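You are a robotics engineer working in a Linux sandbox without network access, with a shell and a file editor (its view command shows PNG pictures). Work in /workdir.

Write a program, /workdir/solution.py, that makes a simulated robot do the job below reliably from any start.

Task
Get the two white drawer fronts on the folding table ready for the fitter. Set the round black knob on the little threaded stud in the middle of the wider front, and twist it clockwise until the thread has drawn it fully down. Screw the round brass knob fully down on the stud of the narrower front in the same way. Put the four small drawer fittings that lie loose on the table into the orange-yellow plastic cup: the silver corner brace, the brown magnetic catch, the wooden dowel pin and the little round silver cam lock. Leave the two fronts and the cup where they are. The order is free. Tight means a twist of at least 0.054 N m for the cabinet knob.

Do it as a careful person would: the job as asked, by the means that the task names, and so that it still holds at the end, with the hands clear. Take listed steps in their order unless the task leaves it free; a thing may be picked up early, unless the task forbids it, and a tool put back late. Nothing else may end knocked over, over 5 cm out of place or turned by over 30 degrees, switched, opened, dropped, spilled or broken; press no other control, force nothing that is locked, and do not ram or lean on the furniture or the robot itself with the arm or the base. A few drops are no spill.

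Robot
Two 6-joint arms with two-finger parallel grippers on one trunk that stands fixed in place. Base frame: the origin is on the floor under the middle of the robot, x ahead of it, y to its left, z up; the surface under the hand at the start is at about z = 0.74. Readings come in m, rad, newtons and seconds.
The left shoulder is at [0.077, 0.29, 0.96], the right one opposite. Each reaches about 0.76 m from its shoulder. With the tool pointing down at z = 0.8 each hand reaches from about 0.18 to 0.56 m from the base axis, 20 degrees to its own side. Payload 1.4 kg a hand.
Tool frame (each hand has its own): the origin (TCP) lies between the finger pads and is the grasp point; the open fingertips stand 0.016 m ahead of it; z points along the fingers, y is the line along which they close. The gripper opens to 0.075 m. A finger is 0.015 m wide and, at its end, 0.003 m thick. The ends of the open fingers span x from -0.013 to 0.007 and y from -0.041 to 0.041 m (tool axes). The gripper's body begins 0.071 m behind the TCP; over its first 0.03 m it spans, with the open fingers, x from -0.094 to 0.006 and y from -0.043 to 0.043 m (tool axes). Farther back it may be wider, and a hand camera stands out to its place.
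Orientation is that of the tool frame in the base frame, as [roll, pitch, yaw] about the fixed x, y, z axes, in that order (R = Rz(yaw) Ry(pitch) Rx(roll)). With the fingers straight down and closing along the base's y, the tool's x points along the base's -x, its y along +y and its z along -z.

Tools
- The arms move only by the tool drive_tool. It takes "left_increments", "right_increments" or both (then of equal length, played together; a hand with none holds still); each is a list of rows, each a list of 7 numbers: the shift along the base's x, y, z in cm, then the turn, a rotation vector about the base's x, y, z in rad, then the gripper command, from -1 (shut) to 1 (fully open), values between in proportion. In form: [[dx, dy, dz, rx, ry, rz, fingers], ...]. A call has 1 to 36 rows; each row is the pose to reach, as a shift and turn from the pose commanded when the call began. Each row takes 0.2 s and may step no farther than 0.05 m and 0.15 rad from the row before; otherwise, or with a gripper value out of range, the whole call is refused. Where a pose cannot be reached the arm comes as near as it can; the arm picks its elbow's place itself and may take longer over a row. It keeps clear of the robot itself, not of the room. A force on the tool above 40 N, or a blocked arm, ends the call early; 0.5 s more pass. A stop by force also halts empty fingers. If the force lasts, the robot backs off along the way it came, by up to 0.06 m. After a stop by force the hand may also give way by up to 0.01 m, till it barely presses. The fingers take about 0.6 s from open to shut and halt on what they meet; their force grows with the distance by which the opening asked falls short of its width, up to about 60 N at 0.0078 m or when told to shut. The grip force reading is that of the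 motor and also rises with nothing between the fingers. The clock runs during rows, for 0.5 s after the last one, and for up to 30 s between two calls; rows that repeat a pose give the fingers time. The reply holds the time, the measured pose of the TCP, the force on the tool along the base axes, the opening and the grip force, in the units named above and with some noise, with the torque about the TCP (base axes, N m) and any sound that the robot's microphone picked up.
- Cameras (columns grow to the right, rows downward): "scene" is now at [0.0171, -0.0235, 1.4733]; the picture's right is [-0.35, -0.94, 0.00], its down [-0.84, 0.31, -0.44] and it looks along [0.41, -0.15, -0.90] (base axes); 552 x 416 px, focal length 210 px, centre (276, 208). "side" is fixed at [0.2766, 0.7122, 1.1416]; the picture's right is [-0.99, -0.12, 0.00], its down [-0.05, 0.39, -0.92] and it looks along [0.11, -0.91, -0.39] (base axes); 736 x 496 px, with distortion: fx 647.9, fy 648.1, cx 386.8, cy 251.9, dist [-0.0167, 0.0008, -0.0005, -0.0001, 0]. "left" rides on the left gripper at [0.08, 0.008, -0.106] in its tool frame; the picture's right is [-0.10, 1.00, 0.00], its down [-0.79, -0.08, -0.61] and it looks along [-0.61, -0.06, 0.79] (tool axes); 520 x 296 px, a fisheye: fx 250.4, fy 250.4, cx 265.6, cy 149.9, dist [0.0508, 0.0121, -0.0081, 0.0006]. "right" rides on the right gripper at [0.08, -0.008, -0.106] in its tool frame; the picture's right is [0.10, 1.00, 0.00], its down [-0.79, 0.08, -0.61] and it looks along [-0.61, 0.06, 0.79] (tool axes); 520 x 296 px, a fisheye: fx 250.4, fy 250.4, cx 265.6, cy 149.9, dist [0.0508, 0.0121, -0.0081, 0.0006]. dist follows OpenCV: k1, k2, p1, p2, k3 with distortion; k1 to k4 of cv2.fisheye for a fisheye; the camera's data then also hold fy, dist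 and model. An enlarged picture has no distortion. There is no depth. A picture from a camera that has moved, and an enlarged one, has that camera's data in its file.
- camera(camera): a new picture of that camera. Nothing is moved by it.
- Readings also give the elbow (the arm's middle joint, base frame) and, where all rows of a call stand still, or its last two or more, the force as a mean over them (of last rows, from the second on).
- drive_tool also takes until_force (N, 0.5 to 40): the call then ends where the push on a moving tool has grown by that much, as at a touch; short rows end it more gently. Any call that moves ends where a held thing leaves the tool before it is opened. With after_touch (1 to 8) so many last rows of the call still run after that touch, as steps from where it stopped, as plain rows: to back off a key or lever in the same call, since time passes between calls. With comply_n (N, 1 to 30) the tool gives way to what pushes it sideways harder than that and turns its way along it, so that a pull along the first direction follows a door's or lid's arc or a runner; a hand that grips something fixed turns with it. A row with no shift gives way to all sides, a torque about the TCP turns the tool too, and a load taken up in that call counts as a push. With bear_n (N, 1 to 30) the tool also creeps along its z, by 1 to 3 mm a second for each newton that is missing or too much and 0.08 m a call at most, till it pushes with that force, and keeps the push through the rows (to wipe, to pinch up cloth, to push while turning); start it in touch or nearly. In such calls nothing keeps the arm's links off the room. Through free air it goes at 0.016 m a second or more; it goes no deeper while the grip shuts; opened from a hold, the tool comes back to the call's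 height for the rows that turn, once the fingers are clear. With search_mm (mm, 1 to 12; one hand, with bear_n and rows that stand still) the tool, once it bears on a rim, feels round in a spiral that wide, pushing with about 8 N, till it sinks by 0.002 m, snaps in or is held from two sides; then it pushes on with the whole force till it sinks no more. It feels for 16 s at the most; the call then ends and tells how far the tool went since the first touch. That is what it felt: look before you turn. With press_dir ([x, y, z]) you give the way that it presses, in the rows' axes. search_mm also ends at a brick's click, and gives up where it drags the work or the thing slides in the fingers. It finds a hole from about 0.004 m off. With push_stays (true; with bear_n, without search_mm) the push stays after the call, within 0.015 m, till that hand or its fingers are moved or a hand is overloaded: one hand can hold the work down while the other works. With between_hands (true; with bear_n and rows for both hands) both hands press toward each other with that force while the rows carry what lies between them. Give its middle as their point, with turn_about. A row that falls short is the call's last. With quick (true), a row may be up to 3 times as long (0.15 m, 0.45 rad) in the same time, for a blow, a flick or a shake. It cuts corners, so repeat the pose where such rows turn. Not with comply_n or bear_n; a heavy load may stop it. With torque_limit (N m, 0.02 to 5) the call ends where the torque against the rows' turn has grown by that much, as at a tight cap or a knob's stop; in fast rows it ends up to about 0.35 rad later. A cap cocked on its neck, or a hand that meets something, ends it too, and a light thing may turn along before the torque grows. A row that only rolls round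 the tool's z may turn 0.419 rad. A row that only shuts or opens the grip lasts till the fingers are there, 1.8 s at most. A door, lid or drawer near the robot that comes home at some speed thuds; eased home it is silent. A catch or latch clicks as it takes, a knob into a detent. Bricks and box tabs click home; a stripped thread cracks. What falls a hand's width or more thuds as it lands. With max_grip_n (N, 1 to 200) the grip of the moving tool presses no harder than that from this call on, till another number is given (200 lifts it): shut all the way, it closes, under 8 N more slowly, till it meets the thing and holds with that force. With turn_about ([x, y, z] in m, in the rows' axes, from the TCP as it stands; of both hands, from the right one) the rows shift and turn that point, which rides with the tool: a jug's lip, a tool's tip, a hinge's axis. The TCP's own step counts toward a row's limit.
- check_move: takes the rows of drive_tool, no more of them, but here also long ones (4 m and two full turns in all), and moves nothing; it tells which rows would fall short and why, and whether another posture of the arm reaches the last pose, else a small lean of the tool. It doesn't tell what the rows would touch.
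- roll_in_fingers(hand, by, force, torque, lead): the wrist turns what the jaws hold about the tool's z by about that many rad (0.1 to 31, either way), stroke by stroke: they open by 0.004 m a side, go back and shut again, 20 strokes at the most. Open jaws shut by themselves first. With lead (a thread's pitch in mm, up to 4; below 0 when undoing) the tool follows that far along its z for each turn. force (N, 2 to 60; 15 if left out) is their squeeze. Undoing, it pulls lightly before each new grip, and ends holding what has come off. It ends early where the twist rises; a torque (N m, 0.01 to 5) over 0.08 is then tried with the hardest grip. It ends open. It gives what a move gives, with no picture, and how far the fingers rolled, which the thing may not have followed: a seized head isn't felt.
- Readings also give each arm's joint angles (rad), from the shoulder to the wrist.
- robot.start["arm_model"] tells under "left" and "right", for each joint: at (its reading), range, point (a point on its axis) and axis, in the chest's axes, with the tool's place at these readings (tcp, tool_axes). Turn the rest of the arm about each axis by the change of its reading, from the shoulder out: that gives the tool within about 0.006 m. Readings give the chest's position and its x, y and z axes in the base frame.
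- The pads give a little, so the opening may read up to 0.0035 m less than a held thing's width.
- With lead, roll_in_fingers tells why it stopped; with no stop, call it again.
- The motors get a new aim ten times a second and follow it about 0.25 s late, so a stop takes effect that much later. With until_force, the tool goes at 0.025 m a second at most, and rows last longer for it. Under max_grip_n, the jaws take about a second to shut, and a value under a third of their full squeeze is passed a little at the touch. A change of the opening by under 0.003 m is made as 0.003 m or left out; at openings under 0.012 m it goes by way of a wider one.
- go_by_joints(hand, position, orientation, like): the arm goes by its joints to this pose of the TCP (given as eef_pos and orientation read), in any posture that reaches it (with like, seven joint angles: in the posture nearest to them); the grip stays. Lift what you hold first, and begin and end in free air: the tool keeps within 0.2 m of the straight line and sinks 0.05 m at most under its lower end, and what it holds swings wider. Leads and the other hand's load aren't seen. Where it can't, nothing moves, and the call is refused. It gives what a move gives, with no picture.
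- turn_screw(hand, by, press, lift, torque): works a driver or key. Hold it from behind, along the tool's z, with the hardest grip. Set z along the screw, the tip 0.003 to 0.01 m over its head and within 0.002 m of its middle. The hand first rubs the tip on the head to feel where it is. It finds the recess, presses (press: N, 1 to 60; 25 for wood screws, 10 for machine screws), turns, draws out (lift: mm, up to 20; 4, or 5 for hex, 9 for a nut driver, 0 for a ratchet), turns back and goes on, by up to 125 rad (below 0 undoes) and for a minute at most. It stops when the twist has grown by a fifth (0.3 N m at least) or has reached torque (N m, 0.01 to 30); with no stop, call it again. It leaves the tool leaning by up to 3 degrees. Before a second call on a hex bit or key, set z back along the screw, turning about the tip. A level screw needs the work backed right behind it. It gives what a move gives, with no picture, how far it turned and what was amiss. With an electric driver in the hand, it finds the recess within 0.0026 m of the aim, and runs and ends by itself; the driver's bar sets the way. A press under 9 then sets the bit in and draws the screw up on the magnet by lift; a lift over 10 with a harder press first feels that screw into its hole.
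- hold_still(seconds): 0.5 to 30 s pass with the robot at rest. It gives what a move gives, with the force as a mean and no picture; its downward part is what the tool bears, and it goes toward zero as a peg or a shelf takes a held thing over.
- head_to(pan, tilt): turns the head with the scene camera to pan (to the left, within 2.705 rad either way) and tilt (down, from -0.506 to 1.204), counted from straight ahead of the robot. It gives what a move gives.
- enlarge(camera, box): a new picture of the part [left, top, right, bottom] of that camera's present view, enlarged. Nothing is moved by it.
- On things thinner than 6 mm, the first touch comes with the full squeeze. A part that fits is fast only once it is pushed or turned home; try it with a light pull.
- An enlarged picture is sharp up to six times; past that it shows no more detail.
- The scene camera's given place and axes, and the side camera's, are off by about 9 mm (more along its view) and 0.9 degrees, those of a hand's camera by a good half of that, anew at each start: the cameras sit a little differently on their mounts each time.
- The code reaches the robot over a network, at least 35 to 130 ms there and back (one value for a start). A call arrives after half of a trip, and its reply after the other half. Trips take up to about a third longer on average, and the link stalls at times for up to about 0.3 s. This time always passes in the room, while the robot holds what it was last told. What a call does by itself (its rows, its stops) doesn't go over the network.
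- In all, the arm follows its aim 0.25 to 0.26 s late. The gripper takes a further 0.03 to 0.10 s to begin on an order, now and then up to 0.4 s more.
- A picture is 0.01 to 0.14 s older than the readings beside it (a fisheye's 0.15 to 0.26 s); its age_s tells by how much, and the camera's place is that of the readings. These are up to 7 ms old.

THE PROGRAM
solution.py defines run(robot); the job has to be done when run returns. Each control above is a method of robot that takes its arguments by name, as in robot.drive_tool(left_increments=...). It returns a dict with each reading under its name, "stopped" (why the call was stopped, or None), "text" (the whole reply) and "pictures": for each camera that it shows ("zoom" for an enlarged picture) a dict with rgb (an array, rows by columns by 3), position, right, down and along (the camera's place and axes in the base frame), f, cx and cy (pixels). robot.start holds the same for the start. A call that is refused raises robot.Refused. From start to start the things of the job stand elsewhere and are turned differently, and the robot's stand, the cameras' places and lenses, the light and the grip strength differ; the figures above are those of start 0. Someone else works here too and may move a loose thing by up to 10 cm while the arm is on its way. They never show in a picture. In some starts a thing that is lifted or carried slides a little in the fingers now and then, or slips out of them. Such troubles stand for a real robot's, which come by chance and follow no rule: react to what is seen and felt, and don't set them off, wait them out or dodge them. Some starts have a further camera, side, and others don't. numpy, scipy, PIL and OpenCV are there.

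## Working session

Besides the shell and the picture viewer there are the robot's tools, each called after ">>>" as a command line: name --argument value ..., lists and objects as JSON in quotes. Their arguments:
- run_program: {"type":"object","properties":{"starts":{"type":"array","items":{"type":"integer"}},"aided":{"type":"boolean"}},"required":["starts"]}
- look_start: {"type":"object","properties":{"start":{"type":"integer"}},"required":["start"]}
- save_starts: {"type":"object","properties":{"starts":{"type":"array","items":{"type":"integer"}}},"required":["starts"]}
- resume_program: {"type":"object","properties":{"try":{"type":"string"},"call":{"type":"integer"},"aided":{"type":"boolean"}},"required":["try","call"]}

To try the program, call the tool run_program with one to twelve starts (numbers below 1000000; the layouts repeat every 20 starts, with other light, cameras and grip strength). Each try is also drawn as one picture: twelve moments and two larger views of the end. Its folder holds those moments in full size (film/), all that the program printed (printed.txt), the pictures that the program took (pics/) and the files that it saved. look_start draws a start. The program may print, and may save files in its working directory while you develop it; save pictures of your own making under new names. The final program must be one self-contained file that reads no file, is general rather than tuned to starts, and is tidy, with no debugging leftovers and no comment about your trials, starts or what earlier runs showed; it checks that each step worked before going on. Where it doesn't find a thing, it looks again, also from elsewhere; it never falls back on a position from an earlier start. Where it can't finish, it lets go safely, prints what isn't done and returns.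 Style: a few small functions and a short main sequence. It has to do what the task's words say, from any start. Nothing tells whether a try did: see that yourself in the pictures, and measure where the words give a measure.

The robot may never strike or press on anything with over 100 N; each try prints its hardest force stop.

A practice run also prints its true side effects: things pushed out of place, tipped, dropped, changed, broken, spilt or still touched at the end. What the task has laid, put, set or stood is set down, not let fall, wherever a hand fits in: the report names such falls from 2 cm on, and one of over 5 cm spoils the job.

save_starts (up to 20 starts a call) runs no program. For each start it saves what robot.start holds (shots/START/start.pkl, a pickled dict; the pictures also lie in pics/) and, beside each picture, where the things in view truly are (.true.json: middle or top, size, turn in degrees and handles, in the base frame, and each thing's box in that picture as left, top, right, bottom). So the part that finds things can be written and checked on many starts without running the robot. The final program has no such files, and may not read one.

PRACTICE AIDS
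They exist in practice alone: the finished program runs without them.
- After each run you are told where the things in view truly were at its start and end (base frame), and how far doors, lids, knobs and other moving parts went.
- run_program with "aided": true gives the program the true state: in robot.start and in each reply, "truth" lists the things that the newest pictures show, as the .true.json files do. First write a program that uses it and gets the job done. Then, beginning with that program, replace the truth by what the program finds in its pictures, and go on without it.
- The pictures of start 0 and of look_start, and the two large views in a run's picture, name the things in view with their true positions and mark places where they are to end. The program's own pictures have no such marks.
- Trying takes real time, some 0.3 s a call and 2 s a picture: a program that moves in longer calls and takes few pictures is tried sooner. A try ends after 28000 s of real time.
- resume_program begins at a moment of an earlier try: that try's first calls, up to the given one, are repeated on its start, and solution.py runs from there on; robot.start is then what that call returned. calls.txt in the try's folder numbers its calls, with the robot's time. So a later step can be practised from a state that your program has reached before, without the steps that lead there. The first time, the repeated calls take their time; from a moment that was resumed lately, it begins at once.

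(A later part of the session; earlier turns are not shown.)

View /tmp/m.png

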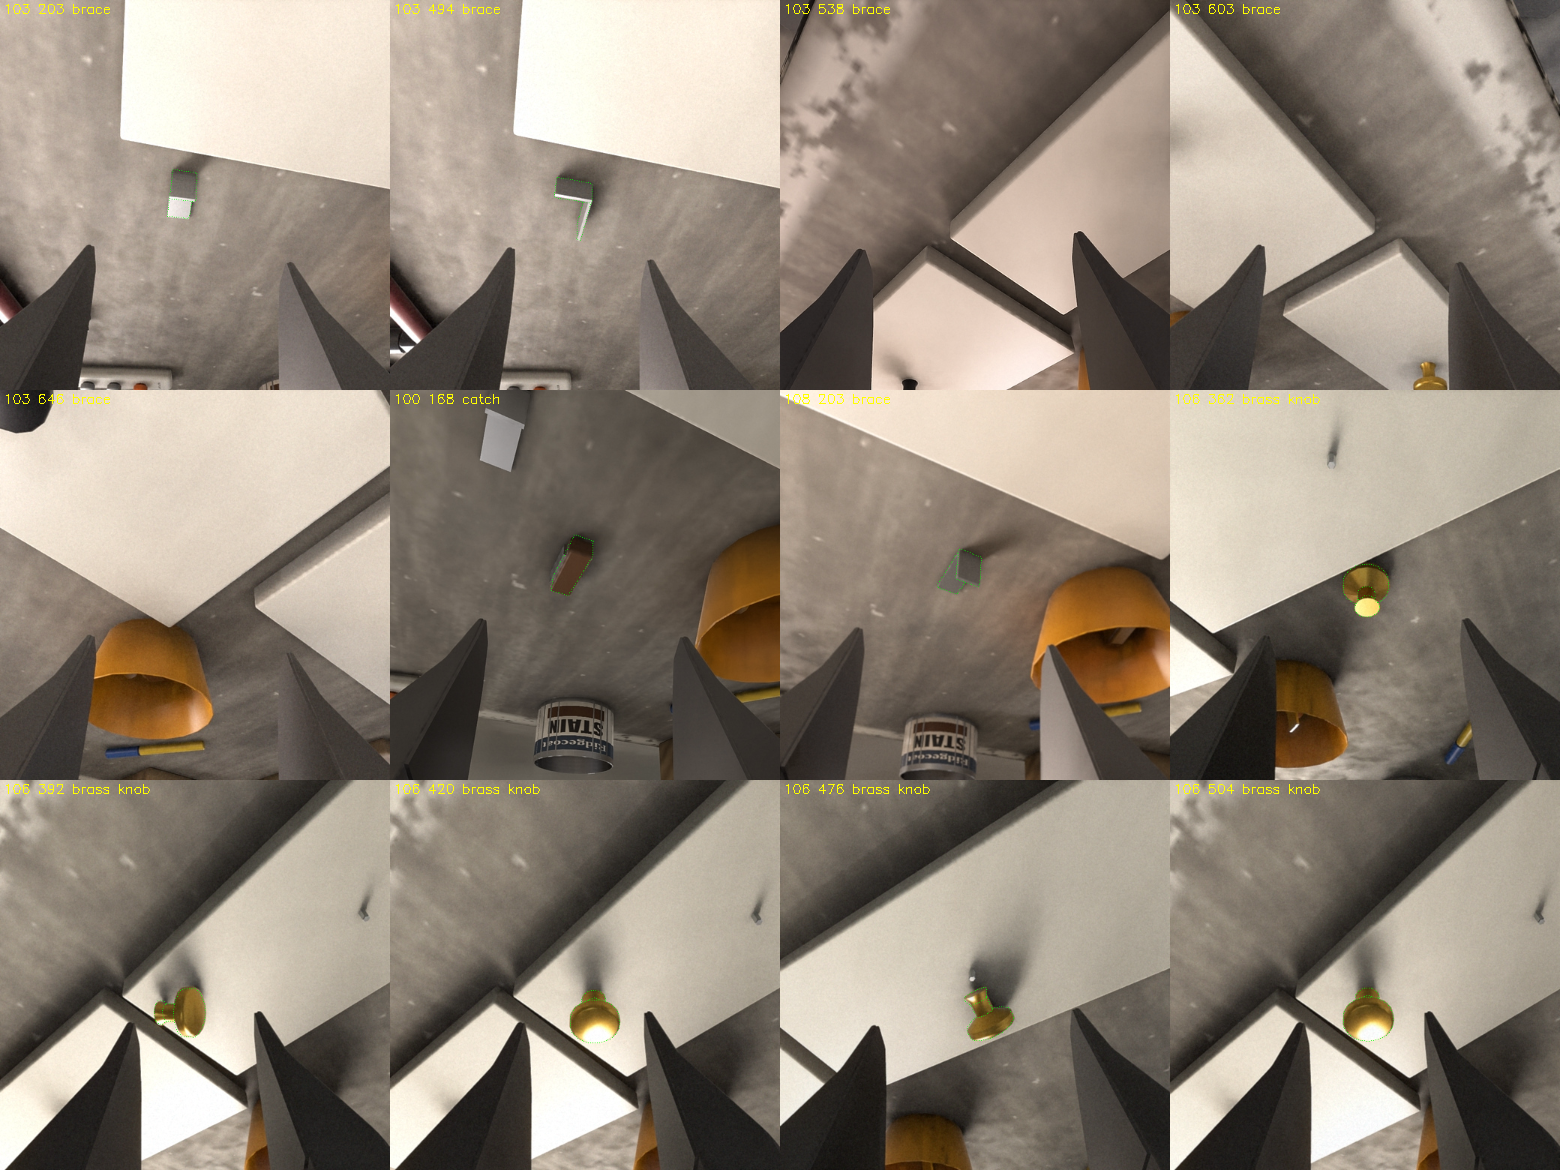

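```bash
cd /workdir; wc -l src/*; cat src/a_core.py src/b_arm.py
```

```text
  211 src/a_core.py
  250 src/b_arm.py
  262 src/c_see.py
  186 src/d_plan.py
   33 src/dev_data.py
   28 src/dev_drop.py
   11 src/dev_drop2.py
   32 src/dev_knob.py
   25 src/dev_knob2.py
   31 src/dev_log.py
   18 src/dev_settle.py
  451 src/e_job.py
 1538 total
"""Put four drawer fittings into the cup and screw two knobs onto their drawer fronts."""
import copy
from collections import Counter
from contextlib import suppress
from dataclasses import dataclass, replace
from functools import lru_cache
from itertools import product

import cv2
import numpy as np
from scipy import ndimage
from scipy.optimize import least_squares
from scipy.spatial.transform import Rotation

TABLE = 0.74
FACE = TABLE + 0.019                       # top of a drawer front
SIZES = {"wide front": (0.28, 0.17, 0.019), "narrow front": (0.28, 0.12, 0.019), "cup": (0.108, 0.108, 0.061),
         "black knob": (0.032, 0.032, 0.029), "brass knob": (0.032, 0.032, 0.029),
         "catch": (0.044, 0.016, 0.013), "dowel": (0.04, 0.0095, 0.01), "cam lock": (0.015, 0.015, 0.012),
         "brace": (0.04, 0.016, 0.024), "stud": (0.004, 0.004, 0.008), "stand": (0.32, 0.9, 0.128)}
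FITTINGS = ("dowel", "cam lock", "catch", "brace")
FRONT_OF = {"black knob": "wide front", "brass knob": "narrow front"}
CUP_FLOOR_RADIUS = 0.037
BEVELS = np.array([0.0018, 0.0018, 0.0003])  # by how much a front's flat face is smaller than the front
UP = np.array([0.0, 0.0, 1.0])
DOWN = np.diag([-1.0, 1.0, -1.0])          # tool axes with the fingers straight down
FULL_OPENING = 0.075
TIP = np.array([0.006, 0.0, 0.016])        # the fingertips' corner on the camera's side (tool frame)
WIDE_BOX = [80, 0, 440, 230]               # parts of a hand camera's view
LOOK_BOX = [156, 0, 376, 200]
NEAR_BOX = [186, 50, 346, 210]
TIPS_BOX = [166, 30, 366, 230]


class Trouble(Exception):
    """A step did not work."""


# ---------------------------------------------------------------- geometry

def turn(vector):
    return cv2.Rodrigues(np.array(vector, float))[0]


def turn_vector(matrix):
    return Rotation.from_matrix(matrix).as_rotvec()


def norm(vectors):
    return np.linalg.norm(vectors, axis=-1)


def unit(vectors):
    return vectors / norm(vectors)[..., None]


def at_height(point, z):
    return np.array([point[0], point[1], z])


def twist_about(pivot, point):
    """Shift and turn at a point for small turns about the base axes through a pivot."""
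    return np.vstack([np.cross(np.eye(3), point - pivot).T, np.eye(3)])


class View:
    """An enlarged (pinhole) picture with the pose of its camera."""

    def __init__(self, picture):
        self.rgb = picture["rgb"].astype(np.float32)
        self.free = np.ones(self.rgb.shape[:2], np.uint8)      # not hidden by the hand
        self.f = picture["f"]
        self.centre = np.array([picture["cx"], picture["cy"]]) - 0.5
        self.place = np.array(picture["position"], float)
        self.axes = turn(turn_vector(np.column_stack([picture[k] for k in ("right", "down", "along")])))

    def nudge(self, twist):
        self.place, self.axes = self.place + twist[:3], turn(twist[3:]) @ self.axes

    def pixels(self, points, twist=np.zeros(6)):
        local = (points - self.place - twist[:3]) @ turn(twist[3:]) @ self.axes
        return local[..., :2] / np.maximum(local[..., 2:], 1e-3) * self.f + self.centre

    def on_level(self, pixels, z):
        rays = np.insert((np.asarray(pixels) - self.centre) / self.f, 2, 1.0, axis=-1) @ self.axes.T
        return self.place + rays * (z - self.place[2]) / rays[..., 2:]


def sample(image, pixels):
    return ndimage.map_coordinates(image, [pixels[..., 1], pixels[..., 0]], order=1, output=np.float32)


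def peak_offsets(response, offsets):
    """Where each row of a response peaks, to a fraction of a step, and how high."""
    rows, k = np.arange(len(response)), response[:, 1:-1].argmax(1) + 1
    before, top, after = (response[rows, k + i] for i in (-1, 0, 1))
    fraction = np.clip(0.5 * (before - after) / np.minimum(before - 2 * top + after, -1e-9), -1, 1)
    return offsets[k] + fraction * (offsets[1] - offsets[0]), top


# ---------------------------------------------------------------- the fronts as landmarks

@dataclass
class Thing:
    """Something on the table: the middle of its underside, the direction of its length and its tilt about that."""
    name: str
    place: np.ndarray
    yaw: float = 0.0
    tilt: float = 0.0

    @property
    def size(self):
        return abs(turn([self.tilt, 0, 0])) @ SIZES[self.name]

    @property
    def round(self):
        return np.isclose(*self.size[:2])

    def shifted(self, change):
        return Thing(self.name, self.place + [change[0], change[1], 0], self.yaw + change[2])

    def to_world(self, points):
        return np.asarray(points) @ turn(self.yaw * UP).T + self.place

    def overlaps(self, other):
        if other.name == "cup":
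            return norm((self.place - other.place)[:2]) < CUP_FLOOR_RADIUS + 0.005
        return other.distance(self.place + self.size * UP / 2) < 0.004

    def distance(self, points):
        """From points to the thing's box, or to the cup's wall."""
        local = (points - self.place) @ turn(self.yaw * UP)
        if self.name != "cup":
            return norm(np.maximum(abs(local - self.size * UP / 2) - self.size / 2, 0))
        wall = np.array([self.size[0] / 2 - CUP_FLOOR_RADIUS, self.size[2]])
        section = np.stack([norm(local[..., :2]) - CUP_FLOOR_RADIUS, local[..., 2]], -1)
        return norm(section - np.clip(section @ wall / (wall @ wall), 0, 1)[..., None] * wall)


def rim(fronts):
    """Points along the edges of the fronts' faces, and the edges' directions (anticlockwise)."""
    unit_corners = np.array([[-0.5, -0.5, 1], [0.5, -0.5, 1], [0.5, 0.5, 1], [-0.5, 0.5, 1]])
    corners = np.array([front.to_world(unit_corners * (front.size - BEVELS)) for front in fronts])
    sides = (np.roll(corners, -1, 1) - corners).reshape(-1, 1, 3)
    points = corners.reshape(-1, 1, 3) + np.linspace(0.04, 0.96, 40)[:, None] * sides
    return points.reshape(-1, 3), np.repeat(unit(sides[:, 0]), 40, 0)


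def white_edges(view, points, directions, reach, twist):
    """Where the white face ends near these rim points: pixels, outward normals and which were seen.

    The lower edge of a front's side is told from the upper one by the dimmer white within it."""
    pixels = view.pixels(points, twist)
    along = unit(view.pixels(points + 1e-3 * directions, twist) - pixels)
    normals = np.column_stack([-along[:, 1], along[:, 0]])
< truncated lines 216-251 >
... expected):
    """The two dark fingertips against a white front, near where they are expected."""
    grey, tips = view.rgb.mean(2), []
    across = unit(expected[1] - expected[0])
    ahead = np.array([across[1], -across[0]])
    steps = np.arange(-80, 80, 0.25)
    for guess in expected:
        grid = guess + steps[:, None, None] * ahead + steps[None, :, None] * across
        patch = sample(grey, np.clip(grid, 0, len(grey) - 1))
        dark, light = np.percentile(patch, [1, 75])
        labels, _ = ndimage.label(patch < (dark + light) / 2)
        if dark > 0.6 * light or not labels[0].any():
            raise Trouble("the fingertips do not stand out")
        finger = labels == np.bincount(labels[0][labels[0] > 0]).argmax()
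        end = np.nonzero(finger.any(1))[0].max()
        if not 30 < end < len(steps) - 5 or finger[end - 20].sum() > 100:
            raise Trouble("the fingertips do not stand out")
        tips.append(guess + steps[end] * ahead + steps[finger[end - 20]].mean() * across)
    return np.array(tips)


# ---------------------------------------------------------------- an arm

HOME_ANGLES = np.array([0.3, 0.7, 0.0, 1.5, 0.8, 1.57, 0.0])
STICK = np.array([0.0025, 0.01, 0.0, 0.0048, 0.003, 0.005, 0.005])     # each joint's lag under its friction
# The errors of the readings: joint offsets, shift and turn of the foot, turn of the camera.
DOUBT = np.diag(np.repeat([0.025, 0.04, 0.02, 0.006, 0.005], [4, 3, 3, 3, 3]) ** 2)
CRUISE = TABLE + 0.125
HOVER = 0.08                               # height above a grasp from which the hand camera looks
CUP_ENTRY = 0.07
LONGEST_SPAN = 0.508
LEANS = (-0.7, 0.9)                        # within these the gripper and its camera stay clear of the table
KNOB_GRIP = 0.03                           # the TCP above the foot of a held knob
KNOB_WIDTH, KNOB_OPENING = 0.032, 0.052
RELEASE_ROOM = 0.01
GRIP_FORCE = 25
TRIES = 6                                  # for each thing
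PRESS = 0.004                              # lowering the aim by this presses with about 2 N
FINE_TURN = 0.06
MOST_TORQUE = 0.45
LOOSE = (0.015, 0.1)                       # the play (m, rad) of a front that may have been pushed
STUD_HEIGHT = 0.008
LEAD = 0.004 / (2 * np.pi)                 # the thread draws the knob down by this for each radian


def eased(steps):
    """Shares of a way that is so many full steps long, begun and ended gently."""
    speeds = np.array([0.5, *np.ones(int(steps)), 0.55, 0.3, 0.12] if steps > 0.3 else [0.6, 0.4, 0])
    return np.cumsum(speeds) / speeds.sum()


class Arm:
    """One arm. Poses are true ones: the readings plus the errors learnt from the hand camera."""

    def __init__(self, robot, side):
        self.robot, self.side, self.reading = robot, side, robot.start
        self.model = {key: np.array(value, float) for key, value in robot.start["arm_model"][side].items()}
        self.model["axis"] /= np.maximum(norm(self.model["axis"]), 0.5)[:, None]
        self.model["tool_axes"] = turn(turn_vector(self.model["tool_axes"].T))
        self.chest = np.array(robot.start["chest position"])
        self.foot = self.chest + self.model["point"][0]
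        self.opening = FULL_OPENING
        self.load = None                   # the grasp with which it has taken something
        self.knows_mount = self.calibrated = False
        self.lead = np.zeros(7)            # how far each joint's aim lies ahead of it
        self.mount = np.zeros(3)           # shift of the camera on the hand (tool frame)
        self.errors, self.doubt = np.zeros(len(DOUBT)), DOUBT

    def read(self, name):
        return np.array(self.reading[f"{self.side}_{name}"], float)

    def kinematics(self, angles):
        """Tool position, tool axes and Jacobian at these joint angles."""
        axes, origin, hinges, pivots = np.eye(3), self.chest, [], []
        for hinge, pivot, change in zip(self.model["axis"], self.model["point"], angles - self.model["at"]):
            hinges.append(axes @ hinge)
            pivots.append(axes @ pivot + origin)
            axes = axes @ turn(hinge * change)
            origin = pivots[-1] - axes @ pivot
        tcp = axes @ self.model["tcp"] + origin
        return tcp, axes @ self.model["tool_axes"], np.hstack([np.cross(hinges, tcp - pivots), hinges]).T

    def error_map(self, tcp, axes, jacobian, point, camera=False):
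        """How the errors shift and turn a point of the hand."""
        joints = np.vstack([jacobian[:3] + np.cross(jacobian[3:].T, point - tcp).T, jacobian[3:]])
        on_mount = twist_about(tcp + axes @ TIP, point) @ axes
        return np.hstack([joints, np.eye(6, 3), twist_about(self.foot, point), camera * on_mount])

    def errors_at(self, point, camera=False):
        return self.error_map(*self.kinematics(self.read("joint angles")), point, camera)

    def pose(self):
        tcp = self.read("eef_pos")
        twist = self.errors_at(tcp) @ self.errors
        return tcp + twist[:3], turn(twist[3:]) @ Rotation.from_euler("xyz", self.read("orientation")).as_matrix()

    def angles_for(self, tcp, axes, start=None, spare=0.0):
        """Joint angles that reach a pose, with this share of room to spare; None if there are none."""
        room = np.array([0.05, 0.05, 0.0, 0.36, 0.02, 0.05, 0.03]) + spare * np.array([1, 1, 0, 2, 1, 1, 1]) / 10
        low, high = self.model["range"][:, 0] + room, self.model["range"][:, 1] - room
        angles, weights = HOME_ANGLES if start is None else start, np.repeat([1.0, 0.2], 3)
        for _ in range(16):
            at, now, jacobian = self.kinematics(angles)
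            twist = self.error_map(at, now, jacobian, at) @ self.errors
            miss = np.append(tcp - at - twist[:3], turn_vector(turn(-twist[3:]) @ axes @ now.T)) * weights
            if norm(miss) < 1e-4:
                return angles
            jacobian = jacobian * weights[:, None]
            step = jacobian.T @ np.linalg.solve(jacobian @ jacobian.T + 2e-5 * np.eye(6), miss)
            angles = np.clip(angles + np.clip(step, -0.6, 0.6), low, high)
        return None

    def span(self, tcp, axes):
        """From the shoulder to the wrist's first joint."""
        wrist = tcp + axes @ [-0.044, 0, -0.2405] - self.foot
        return np.hypot(norm(wrist[..., :2]) - 0.02, wrist[..., 2] - 0.041)

    def path_through(self, poses):
        path = [self.read("joint angles")]
        for tcp, axes in poses:
            path.append(self.angles_for(tcp, axes, path[-1]))
            if path[-1] is None:
                raise Trouble("out of reach")
        return path[1:]

    def drive(self, twists, **options):
        """Play shifts and turns, counted from the present aim. Gives why the call was stopped, or None."""
        grip = 2 * self.opening / FULL_OPENING - 1
        rows = [[*map(float, twist * np.repeat([100, 1], 3)), float(grip)] for twist in twists]
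        self.reading = self.robot.drive_tool(**{f"{self.side}_increments": rows}, **options)
        if self.reading["stopped"]:
            self.lead = np.zeros(7)
        return self.reading["stopped"]

    def follow(self, path, **options):
        """Go through joint angles, aiming each joint ahead by what its friction holds it back."""
        for piece in np.array_split(np.array(path), (len(path) - 1) // 36 + 1):
            last = self.read("joint angles")
            tcp, axes, _ = self.kinematics(last + self.lead)
            twists = []
            for angles in piece:
                self.lead = np.clip(self.lead + np.clip(4 * (angles - last), -STICK, STICK), -STICK, STICK)
                at, now, _ = self.kinematics(angles + self.lead)
                twists.append(np.append(at - tcp, turn_vector(now @ axes.T)))
                last = angles
            if self.drive(twists, **options):
                break
        return self.reading["stopped"]

    def move(self, tcp, axes=None, stride=0.025):
        """Go straight to a pose."""
        at, now = self.pose()
        turning = np.zeros(3) if axes is None else turn_vector(axes @ now.T)
        bend = abs(self.path_through([(tcp, turn(turning) @ now)])[0] - self.read("joint angles")).max()
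        shares = eased(max(norm(tcp - at) / stride, norm(turning) / 0.1, bend / 0.1))
        if self.follow(self.path_through([(at + s * (tcp - at), turn(s * turning) @ now) for s in shares])):
            raise Trouble(self.reading["stopped"])

    def bear(self, depth):
        """Lower the aim, so that the soft arm presses on what it touches; below 0 it eases off."""
        self.drive([np.append(-share * depth * UP, [0, 0, 0]) for share in (0.5, 1, 1)])

    def travel(self, tcp, axes):
        """Go by the joints to a pose in free air."""
        start, goal = self.read("joint angles"), self.angles_for(tcp, axes)
        if goal is None:
            raise Trouble("out of reach")
        speed = np.max([abs(self.kinematics(angles)[2] @ (goal - start)).reshape(2, 3) for angles in (start, goal)], 0)
        if self.follow(start + np.outer(eased((norm(speed) / [0.033, 0.11]).max()), goal - start)):
            raise Trouble(self.reading["stopped"])

    def settle(self, tcp, axes, within=0.0006):
        """Reach a pose closely, each joint arriving the way it turns when the hand sinks.

        Where the joints stick is partly chance, so it tries again and again, and gets less choosy."""
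        self.move(tcp, axes)
        goal = self.path_through([(tcp, axes)])[0]
        rising = np.linalg.pinv(self.kinematics(goal)[2])[:, 2]
        back = np.where(rising < -0.15, -1, 1) * (STICK + 0.006) * (STICK > 0)
        for tries in range(9):
            aim = self.read("joint angles") + (goal - self.path_through([self.pose()])[0]) * (0.6 if tries else 1)
            self.follow([aim + share * back for share in (0.6, 1, 1, 0.6, 0.3, 0.1, 0, 0)])
            at, now = self.pose()
            if max(norm((at - tcp) * [1, 1, 0.4]), norm(turn_vector(now @ axes.T)) / 15) < within * (1 + tries / 4):
                break
        log('    settled', tries + 1, mm(at - tcp), mm(turn_vector(now @ axes.T)))  #dev

    def grip(self, opening, **options):
        self.opening = opening
        self.drive([np.zeros(6)] * 3, **options)
        return float(self.read("width"))

    def look(self, box=WIDE_BOX):
        """A picture from the hand camera, with its true pose and the hand masked out."""
        self.reading = self.robot.hold_still(seconds=0.5)
        view = View(self.robot.enlarge(camera=self.side, box=box)["pictures"]["zoom"])
        tcp, axes = self.pose()
        view.meta = dict(side=self.side, q=self.read('joint angles'), errors=self.errors, mount=self.mount, raw=(view.place, view.axes), pose=(tcp, axes), w=self.read('width'), F=self.read('force'), n=self.robot.n)  #dev
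        view.nudge(self.errors_at(view.place, camera=True) @ self.errors + np.append(axes @ self.mount, [0, 0, 0]))
        half = self.read("width") / 2
        finger = np.array([[x, half + y, z] for xs, ys, z in (((0.009, -0.014), (-0.002, 0.006), 0.018),
                                                              ((0.012, -0.1), (-0.004, 0.033), -0.06))
                           for x in xs for y in ys])
        body = np.array([[x, y, z] for x in (0.015, -0.1) for y in (-0.08, 0.08) for z in (-0.06, -0.12)])
        for solid in (finger, finger * [1, -1, 1], body):
            cv2.fillConvexPoly(view.free, cv2.convexHull(view.pixels(tcp + solid @ axes.T).astype(np.int32)), 0)
        return view

    def learn_mount(self):
        """Find the camera's place on the hand from the open fingertips, seen against a front."""
        view = self.look(TIPS_BOX)
        keep("mount", view, self.robot)  #dev
        tcp, axes = self.pose()
        tips = tcp + (TIP + np.outer([-1, 1], [0, self.read("width") / 2 + 0.0014, 0])) @ axes.T
        seen = fingertip_pixels(view, view.pixels(tips))
        fit = least_squares(lambda shift: (view.pixels(tips - shift) - seen).ravel(), np.zeros(3), x_scale=0.001)
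        if norm(fit.x) > 0.028 or abs(fit.fun).max() > 5:
            raise Trouble("the fingertips are not where they should be")
        self.mount = self.mount + axes.T @ fit.x

    def learn_errors(self, front, front_play=(0.001, 0.004), reach=36):
        """Look at a front and update the errors by it (a Kalman step). Gives the front as seen."""
        view = self.look()
        keep('calib', view, self.robot, q=self.read('joint angles'), front=(front.name, front.place, front.yaw))  #dev
        twist, noise, (front,) = fit_fronts(view, [front], (0.03, 0.08), front_play, reach)
        effect = self.errors_at(view.place, camera=True)
        play = 0.003 ** 2 * effect[:, :7] @ effect[:, :7].T + np.diag(np.repeat([0.0004, 0.002], 3) ** 2)
        weights = np.linalg.inv(effect @ self.doubt @ effect.T + noise + play)
        log('   surprise', round(twist @ weights @ twist, 1))  #dev
        if twist @ weights @ twist > 100:
            raise Trouble("the front is not where it was")
        gain = self.doubt @ effect.T @ weights
        self.errors = self.errors + gain @ twist
        self.doubt = self.doubt - gain @ effect @ self.doubt
        rest = twist - effect @ gain @ twist
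        log('   learn', mm(twist[:3]), dg(twist[3:]), 'rest', mm(rest[:3]), dg(rest[3:]))  #dev
        return Thing(front.name, view.place + (front.place - view.place - rest[:3]) @ turn(rest[3:]),
                     front.yaw - rest[5])

    def bearing(self, point):
        return np.arctan2(point[1] - self.foot[1], point[0] - self.foot[0])

    def facing(self, point, swing=0.0, lean=0.0):
        """Tool axes at a point: the fingers lean away from the shoulder and are swung about themselves."""
        return turn(self.bearing(point) * UP) @ turn([0, -lean, 0]) @ turn(swing * UP) @ DOWN

    def above(self, tcp, axes):
        """The place over a pose, or as near as the arm gets, where the hand is clear of all on the table."""
        places = [at_height(tcp + share * (self.foot - tcp), CRUISE) for share in (0, 0.03, 0.06, 0.1)]
        return next((place for place in places if self.angles_for(place, axes, spare=0.5) is not None), places[-1])

    def overlook(self, point, z=TABLE + 0.17):
        """Go to where the hand camera overlooks the table round a point."""
        towards = at_height(point - self.foot, 0)
        distance = norm(towards)
        tcp = at_height(self.foot + unit(towards) * np.clip(0.86 * distance, 0.25, 0.5), z)
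        self.travel(tcp, self.facing(point, 0, np.clip(1.7 * (distance - 0.3), 0, 0.6)))

    def rise(self):
        tcp, axes = self.pose()
        if tcp[2] < CRUISE - 0.01:
            self.move(self.above(tcp, axes), axes)

    def park(self):
        """Go up and aside, out of the head camera's view of the table."""
        rest = at_height(self.foot + [0.19, 0.17 * np.sign(self.foot[1]), 0], TABLE + 0.23)
        if norm(self.pose()[0] - rest) > 0.03:
            self.rise()
            self.travel(rest, DOWN)
```

```bash
cd /workdir; cat src/c_see.py
```

```text
# ---------------------------------------------------------------- finding things by their outlines

def block(xs, ys, zs):
    return np.array(list(product(xs, ys, zs))) / 1000


def lathe(*profile):
    """Points of a round body from (radius, height) pairs in mm."""
    angles = np.linspace(0, 2 * np.pi, 32, endpoint=False)
    return np.array([(r * np.cos(a), r * np.sin(a), z) for r, z in profile for a in angles]) / 1000


# The convex pieces of each thing as it stands.
SHAPES = {"catch": [block((-22, 22), (-6.5, 6.5), (0, 13))],
          "dowel": [lathe((4.7, -20), (4.7, 20))[:, ::-1] + 0.005 * UP],
          "brace": [block((-20, 20), (-8, 8), (0, 3)), block((-20, -17), (-8, 8), (0, 24))],
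          "cam lock": [lathe((7.5, 0), (7.5, 12)), lathe((7.5, 0)), lathe((7.5, 12)),
                       block((-5, 5), (-0.9, 0.9), (12.1,))],
          "black knob": [lathe((8, 0), (6, 5)), lathe((5.7, 5), (5.7, 14)),
                         lathe((5.7, 14), (11.7, 16.5), (15.5, 18.8), (15.5, 25), (11.7, 27.5))],
          "cup": [lathe((38, 0), (54, 61)), lathe((54, 61))],
          "stud": [lathe((1.9, 0), (1.9, 7.3))]}
SHAPES["brass knob"] = SHAPES["black knob"]
SHAPES.update({name: [block((-0.5, 0.5), (-0.5, 0.5), (1,)) * SIZES[name] * 1000] for name in FRONT_OF.values()})
YAW_STEPS = {"wide front": 3, "narrow front": 3, "catch": 12, "dowel": 12, "brace": 12, "cam lock": 60}
FALLEN = {"brace": (90, -90), "cam lock": (90,), **dict.fromkeys(FRONT_OF, (68, 102, 180))}    # tilts after a fall
SURE_SCORES = {"dowel": 0.78, "cam lock": 0.5, "catch": 0.62, "brace": 0.62}   # above what clutter gets
# Ranges of brightness, red over green and green over blue, as logarithms against the surroundings.
TINTS = {"catch": ((-2.0, 0.7), (0.08, 0.6), (-0.05, 0.3)), "dowel": ((-1.2, 1.3), (0.0, 0.3), (0.12, 0.6)),
         "brace": ((-1.7, 2.0), (-0.25, 0.08), (-0.35, 0.1)), "cam lock": ((-1.7, 1.5), (-0.25, 0.08), (-0.35, 0.1)),
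         "black knob": ((-3.5, -0.2), (-0.3, 0.15), (-0.4, 0.15)), "brass knob": ((-2.5, 1.5), (0.0, 0.6), (0.3, 3.0)),
         "cup": ((-2.5, 1.0), (0.2, 1.2), (0.5, 3.0)), "stud": ((-2.0, 0.5), (-0.3, 0.3), (-0.3, 0.3))}
TINTS.update({name: ((0.1, 3.0), (-0.2, 0.2), (-0.25, 0.25)) for name in FRONT_OF.values()})


def frame(thing):
    """Origin and axes of a thing's shape."""
    axes = turn(thing.yaw * UP) @ turn([thing.tilt, 0, 0])
    lowest = (np.vstack(SHAPES[thing.name]) @ axes[2]).min() if thing.tilt else 0
    return thing.place - at_height(axes[:, 2] * SIZES[thing.name][2] / 2, lowest), axes


def postures(name):
    return np.radians([0, *FALLEN.get(name, ())])


def yaw_step(thing):
    return np.radians(15 if thing.tilt % np.pi else YAW_STEPS.get(thing.name, 0))


def close_up(view, point, half, scale):
    """The view turned to face a point, with so many pixels to each side and `scale` m to a pixel."""
    near = copy.copy(view)
    sight = unit(point - view.place)
    right = unit(np.cross(view.axes[:, 1], sight))
    near.axes = np.column_stack([right, np.cross(sight, right), sight])
    near.f, near.centre = norm(point - view.place) / scale, np.array([half, half], float)
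    lenses = [np.array([[v.f, 0, v.centre[0]], [0, v.f, v.centre[1]], [0, 0, 1]]) for v in (near, view)]
    warp, size = lenses[0] @ near.axes.T @ view.axes @ np.linalg.inv(lenses[1]), (2 * half + 1,) * 2
    near.rgb = cv2.warpPerspective(view.rgb, warp, size, flags=cv2.INTER_CUBIC, borderMode=cv2.BORDER_REPLICATE)
    near.free = cv2.warpPerspective(view.free, warp, size, flags=cv2.INTER_NEAREST)
    return near


def log_colours(view, blur):
    return cv2.GaussianBlur(np.log(np.maximum(view.rgb, 0) + 10), (0, 0), blur)


def edge_field(view):
    """Cosine and sine of twice the direction across each edge; short where there is no sharp edge."""
    logs = log_colours(view, 0.8)
    slopes = cv2.Sobel(logs, cv2.CV_32F, 1, 0) + 1j * cv2.Sobel(logs, cv2.CV_32F, 0, 1)
    power = (abs(slopes) ** 2).mean(2)
    field = (slopes ** 2).mean(2) / (power + 6 * np.median(power[view.free > 0]) + 0.012) * view.free
    return np.dstack([field.real, field.imag]).astype(np.float32)


def tints(logs):
    return np.dstack([logs.mean(2), logs[..., 0] - logs[..., 1], logs[..., 1] - logs[..., 2]])


def tint_fits(near, view, name, blur):
    """Where a close-up has a thing's colour, measured against the usual colour of the whole view."""
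    usual = np.median(tints(np.log(view.rgb[::16, ::16] + 10))[view.free[::16, ::16] > 0], 0)
    low, high = np.array(TINTS[name]).T + usual
    seen = tints(log_colours(near, blur))
    fits = ((seen > low) & (seen < high)).all(2) & (near.free > 0)
    return ndimage.maximum_filter(fits, int(blur * 25)) if name == "cup" else fits


def outline(view, pieces, silhouette=False):
    """Pixels a step apart on the visible outlines of convex pieces, their outward normals and their pieces."""
    hulls = [cv2.convexHull(view.pixels(piece).astype(np.float32))[:, 0].astype(float) for piece in pieces]
    sides = [np.roll(hull, -1, 0) - hull for hull in hulls]
    outward = [unit(side[:, ::-1] * [1, -1]) for side in sides]
    rows = []
    for number, side in enumerate(sides):
        ends = np.cumsum(norm(side))
        steps = np.arange(0, ends[-1] - 1e-6)
        k = np.searchsorted(ends, steps)
        pixels = hulls[number][k] + unit(side[k]) * (steps - ends[k] + norm(side[k]))[:, None]
        shown = np.ones(len(k), bool)
        for other in set(range(0 if silhouette else number, len(pieces))) - {number}:
            shown &= (((pixels[:, None] - hulls[other]) * outward[other]).sum(2) > 0.7).any(1)
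        rows.append(np.column_stack([pixels, outward[number][k], np.full(len(k), number)])[shown])
    rows = np.vstack(rows)
    return rows[:, :2], rows[:, 2:4], rows[:, 4].astype(int)


def stencil(view, thing, half, middle, stretch):
    """The edge field that a thing should give; with a stretch, edges that run on past its ends count against it."""
    origin, axes = frame(thing)
    shape = SHAPES[thing.name]
    pieces = sorted(shape, key=lambda piece: piece.mean(0) @ axes.T @ (view.place - origin))
    layers = [(1, pieces), (1, shape[:1]), (-1, [shape[0] * [stretch, 1, 1]])]
    pattern = np.zeros((2 * half + 1, 2 * half + 1), complex)
    for sign, layer in layers[:3 if stretch > 1 else 1]:
        pixels, normals, _ = outline(view, [piece @ axes.T + origin for piece in layer])
        columns, rows = np.clip(np.rint(pixels - middle).astype(int) + half, 0, 2 * half).T
        np.add.at(pattern, (rows, columns), sign * (normals @ [1, 1j]) ** 2)
        if layer is pieces:
            length = len(pixels) * (1.1 if stretch > 1 else 1)
    return np.dstack([pattern.real, pattern.imag]).astype(np.float32) / length


def match(view, thing, reach, yaws, stretch=1.0):
    """The best (score, thing) within reach of a thing's place, over these yaws."""
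    middle = thing.place + thing.size * UP * 0.6
    scale = max(norm(middle - view.place) / view.f * 0.75, norm(thing.size) / 100)
    span, half = int(reach / scale) + 1, int(norm(thing.size) * 0.62 * stretch / scale) + 3
    near, best = close_up(view, middle, half + span, scale), (0.0, thing)
    if near.free.mean() < 0.1:
        return best
    shifts = near.on_level(np.indices((2 * span + 1,) * 2).T + half, middle[2]) - middle
    allowed = tint_fits(near, view, thing.name, 0.002 / scale)[half:-half, half:-half] & (norm(shifts) < 1.5 * reach)
    if not allowed.any():
        return best
    field = edge_field(near)
    for yaw in yaws:
        trial = replace(thing, yaw=yaw)
        pattern = stencil(near, trial, half, near.centre, stretch)
        _, score, _, at = cv2.minMaxLoc(cv2.matchTemplate(field, pattern, cv2.TM_CCORR) * allowed)
        if score > best[0]:
            best = score, replace(trial, place=thing.place + shifts[at[::-1]])
    return best


def best_view(views, place):
    return min(views, key=lambda view: abs(view.pixels(place) / view.rgb.shape[1::-1] - 0.5).max())


def refine(views, thing, reach, swing, stretch=1.0):
    """The best (score, thing) close to a thing's place and yaw."""
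    for share in (1, 0.3):
        yaws = thing.yaw + share * swing * np.linspace(-1, 1, 7 if swing else 1)
        score, thing = match(best_view(views, thing.place), thing, share * reach, yaws, stretch)
    return score, thing


def candidates(views, name, spots, reach, count=1, tilt=0.0):
    """(score, thing) for the best matches around these spots, best first."""
    things = [Thing(name, spot, 0.0, tilt) for spot in spots]
    step, (length, breadth, _) = yaw_step(things[0]), things[0].size
    yaws = np.arange(0, np.pi * (2 if name == "brace" or tilt else 1), step) if step else [0]
    found = sorted((match(best_view(views, thing.place), thing, reach, yaws) for thing in things),
                   key=lambda pair: -pair[0])
    stretch = 1.6 if length > 2.4 * breadth else 1.0
    found = [refine(views, thing, reach / 6, step, stretch) for score, thing in found[:count + 2] if score > 0.2]
    return sorted(found, key=lambda pair: -pair[0])[:count]


def grid(middle, step, counts):
    offsets = product(*(np.arange(count) - (count - 1) / 2 for count in counts), [0])
    return middle + step * np.array(list(offsets))


def spot(view, thing, reach=0.025, least=0.3):
    """The thing as a hand camera sees it, near where it is expected."""
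    score, seen = refine([view], thing, reach, yaw_step(thing))
    log('   spot', thing.name, round(score, 2), mm(seen.place - thing.place)[:2], dg(seen.yaw))  #dev
    if score < least:
        raise Trouble(f"the {thing.name} is not where it was")
    return seen


def resting(view, thing, fronts):
    """The thing as it is seen: on a front's face if it shows over one, else on the table."""
    half = thing.size * UP / 2
    raised, low = (view.on_level(view.pixels(thing.place + half), z + half[2]) - half for z in (FACE, TABLE))
    inside = [abs((raised - front.place) @ turn(front.yaw * UP)) < front.size / 2 - 0.006 for front in fronts]
    return replace(thing, place=raised if any(within[:2].all() for within in inside) else low)


def fit_round(view, thing, axes, play):
    """Place and axes of a knob or the cup, fitted to its outline within a play (three shifts, two tilts).

    Both show less blue than what lies behind them."""
    shape = SHAPES[thing.name][:1] if thing.name == "cup" else SHAPES[thing.name]
    pivot = thing.size * UP * 0.8
    middle, play = thing.place + axes @ pivot, np.array(play)
    near = close_up(view, middle, 110, thing.size[0] / 140)

    def posed(change):
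        turned = axes @ turn([*(change * play)[3:], 0])
        return middle + axes @ (change * play)[:3] - turned @ pivot, turned

    def pieces(change):
        place, turned = posed(change)
        return [piece @ turned.T + place for piece in shape]

    def misfit(change):
        extents = np.array([(near.pixels(piece) @ normals.T).max(0) for piece in pieces(change)])
        gaps = extents[owners, np.arange(len(owners))] - (pixels * normals).sum(1) - shifts
        return np.append(gaps[seen] / 2, change)

    change = np.zeros(5)
    for reach in (14, 8, 5, 3):
        pixels, normals, owners = outline(near, pieces(change), silhouette=True)
        offsets = np.arange(-reach - 3, reach + 3.1, 0.5)
        lines = pixels[:, None] + offsets[:, None] * normals[:, None]
        blue = sample(near.rgb[..., 2], lines)
        free = ndimage.minimum_filter1d(sample(near.free, lines), 9, axis=1) > 0.99
        rise = ndimage.gaussian_filter1d(np.sqrt(np.maximum(blue, 0) + 10), 2, axis=1, order=1) * free
        shifts, heights = peak_offsets(rise[:, 5:-5], offsets[5:-5])
        seen = (heights > 0.04) & free[:, len(offsets) // 2]
        fit = least_squares(misfit, change, loss="cauchy", f_scale=reach / 6, xtol=1e-4)
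        change = fit.x
    share = (abs(fit.fun[:-5]) < 1).sum() / max(free[:, len(offsets) // 2].sum(), 100)
    log('   round', thing.name, mm((change * play)[:3]), dg((change * play)[3:]), round(share, 2))  #dev
    if share < 0.5:
        raise Trouble(f"the {thing.name} does not look as it should")
    return posed(change)


def head_views(robot, pan):
    """The two fronts as the head camera sees them, sharp views of the table round them, and its middle."""
    def enlarged(middle, half):
        middle = np.clip(middle, half, np.array(whole.rgb.shape[1::-1]) - half)
        box = [int(v) for v in (*(middle - half), *(middle + half))]
        return View(robot.enlarge(camera="scene", box=box)["pictures"]["zoom"])

    robot.head_to(pan=pan, tilt=1.05)
    whole = View(robot.start["pictures"]["scene"])
    view = enlarged(whole.centre, np.array([138, 104]))
    middle = view.on_level(view.centre, TABLE)
    fronts = [candidates([view], name, grid(middle, 0.16, (3, 5)), 0.09, 4) for name in FRONT_OF.values()]
    log('fronts', [(round(s, 2), *mm(t.place).tolist(), dg(t.yaw).item()) for f in fronts for s, t in f])  #dev
    keep('wide', view, robot)  #dev
    pairs = [(first * second, wide, narrow) for (first, wide), (second, narrow) in product(*fronts)
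             if min(first, second) > 0.45 and wide.distance(narrow.place) > 0.05]
    if not pairs:
        raise Trouble("the fronts are not in sight")
    twist, _, fronts = fit_fronts(view, max(pairs, key=lambda pair: pair[0])[1:], (0.007, 0.012), (0.02, 0.05), 8)
    middle = (fronts[0].place + fronts[1].place) / 2 + [0.04, 0, 0]
    centre = (view.pixels(middle) - view.centre) * whole.f / view.f + whole.centre
    tiles = [enlarged(centre + offset, np.array([70, 53])) for offset in product((-57, 57), (-40, 40))]
    for tile in tiles:
        tile.nudge(twist)
        keep('tile', tile, robot)  #dev
    return fronts, tiles, middle
```

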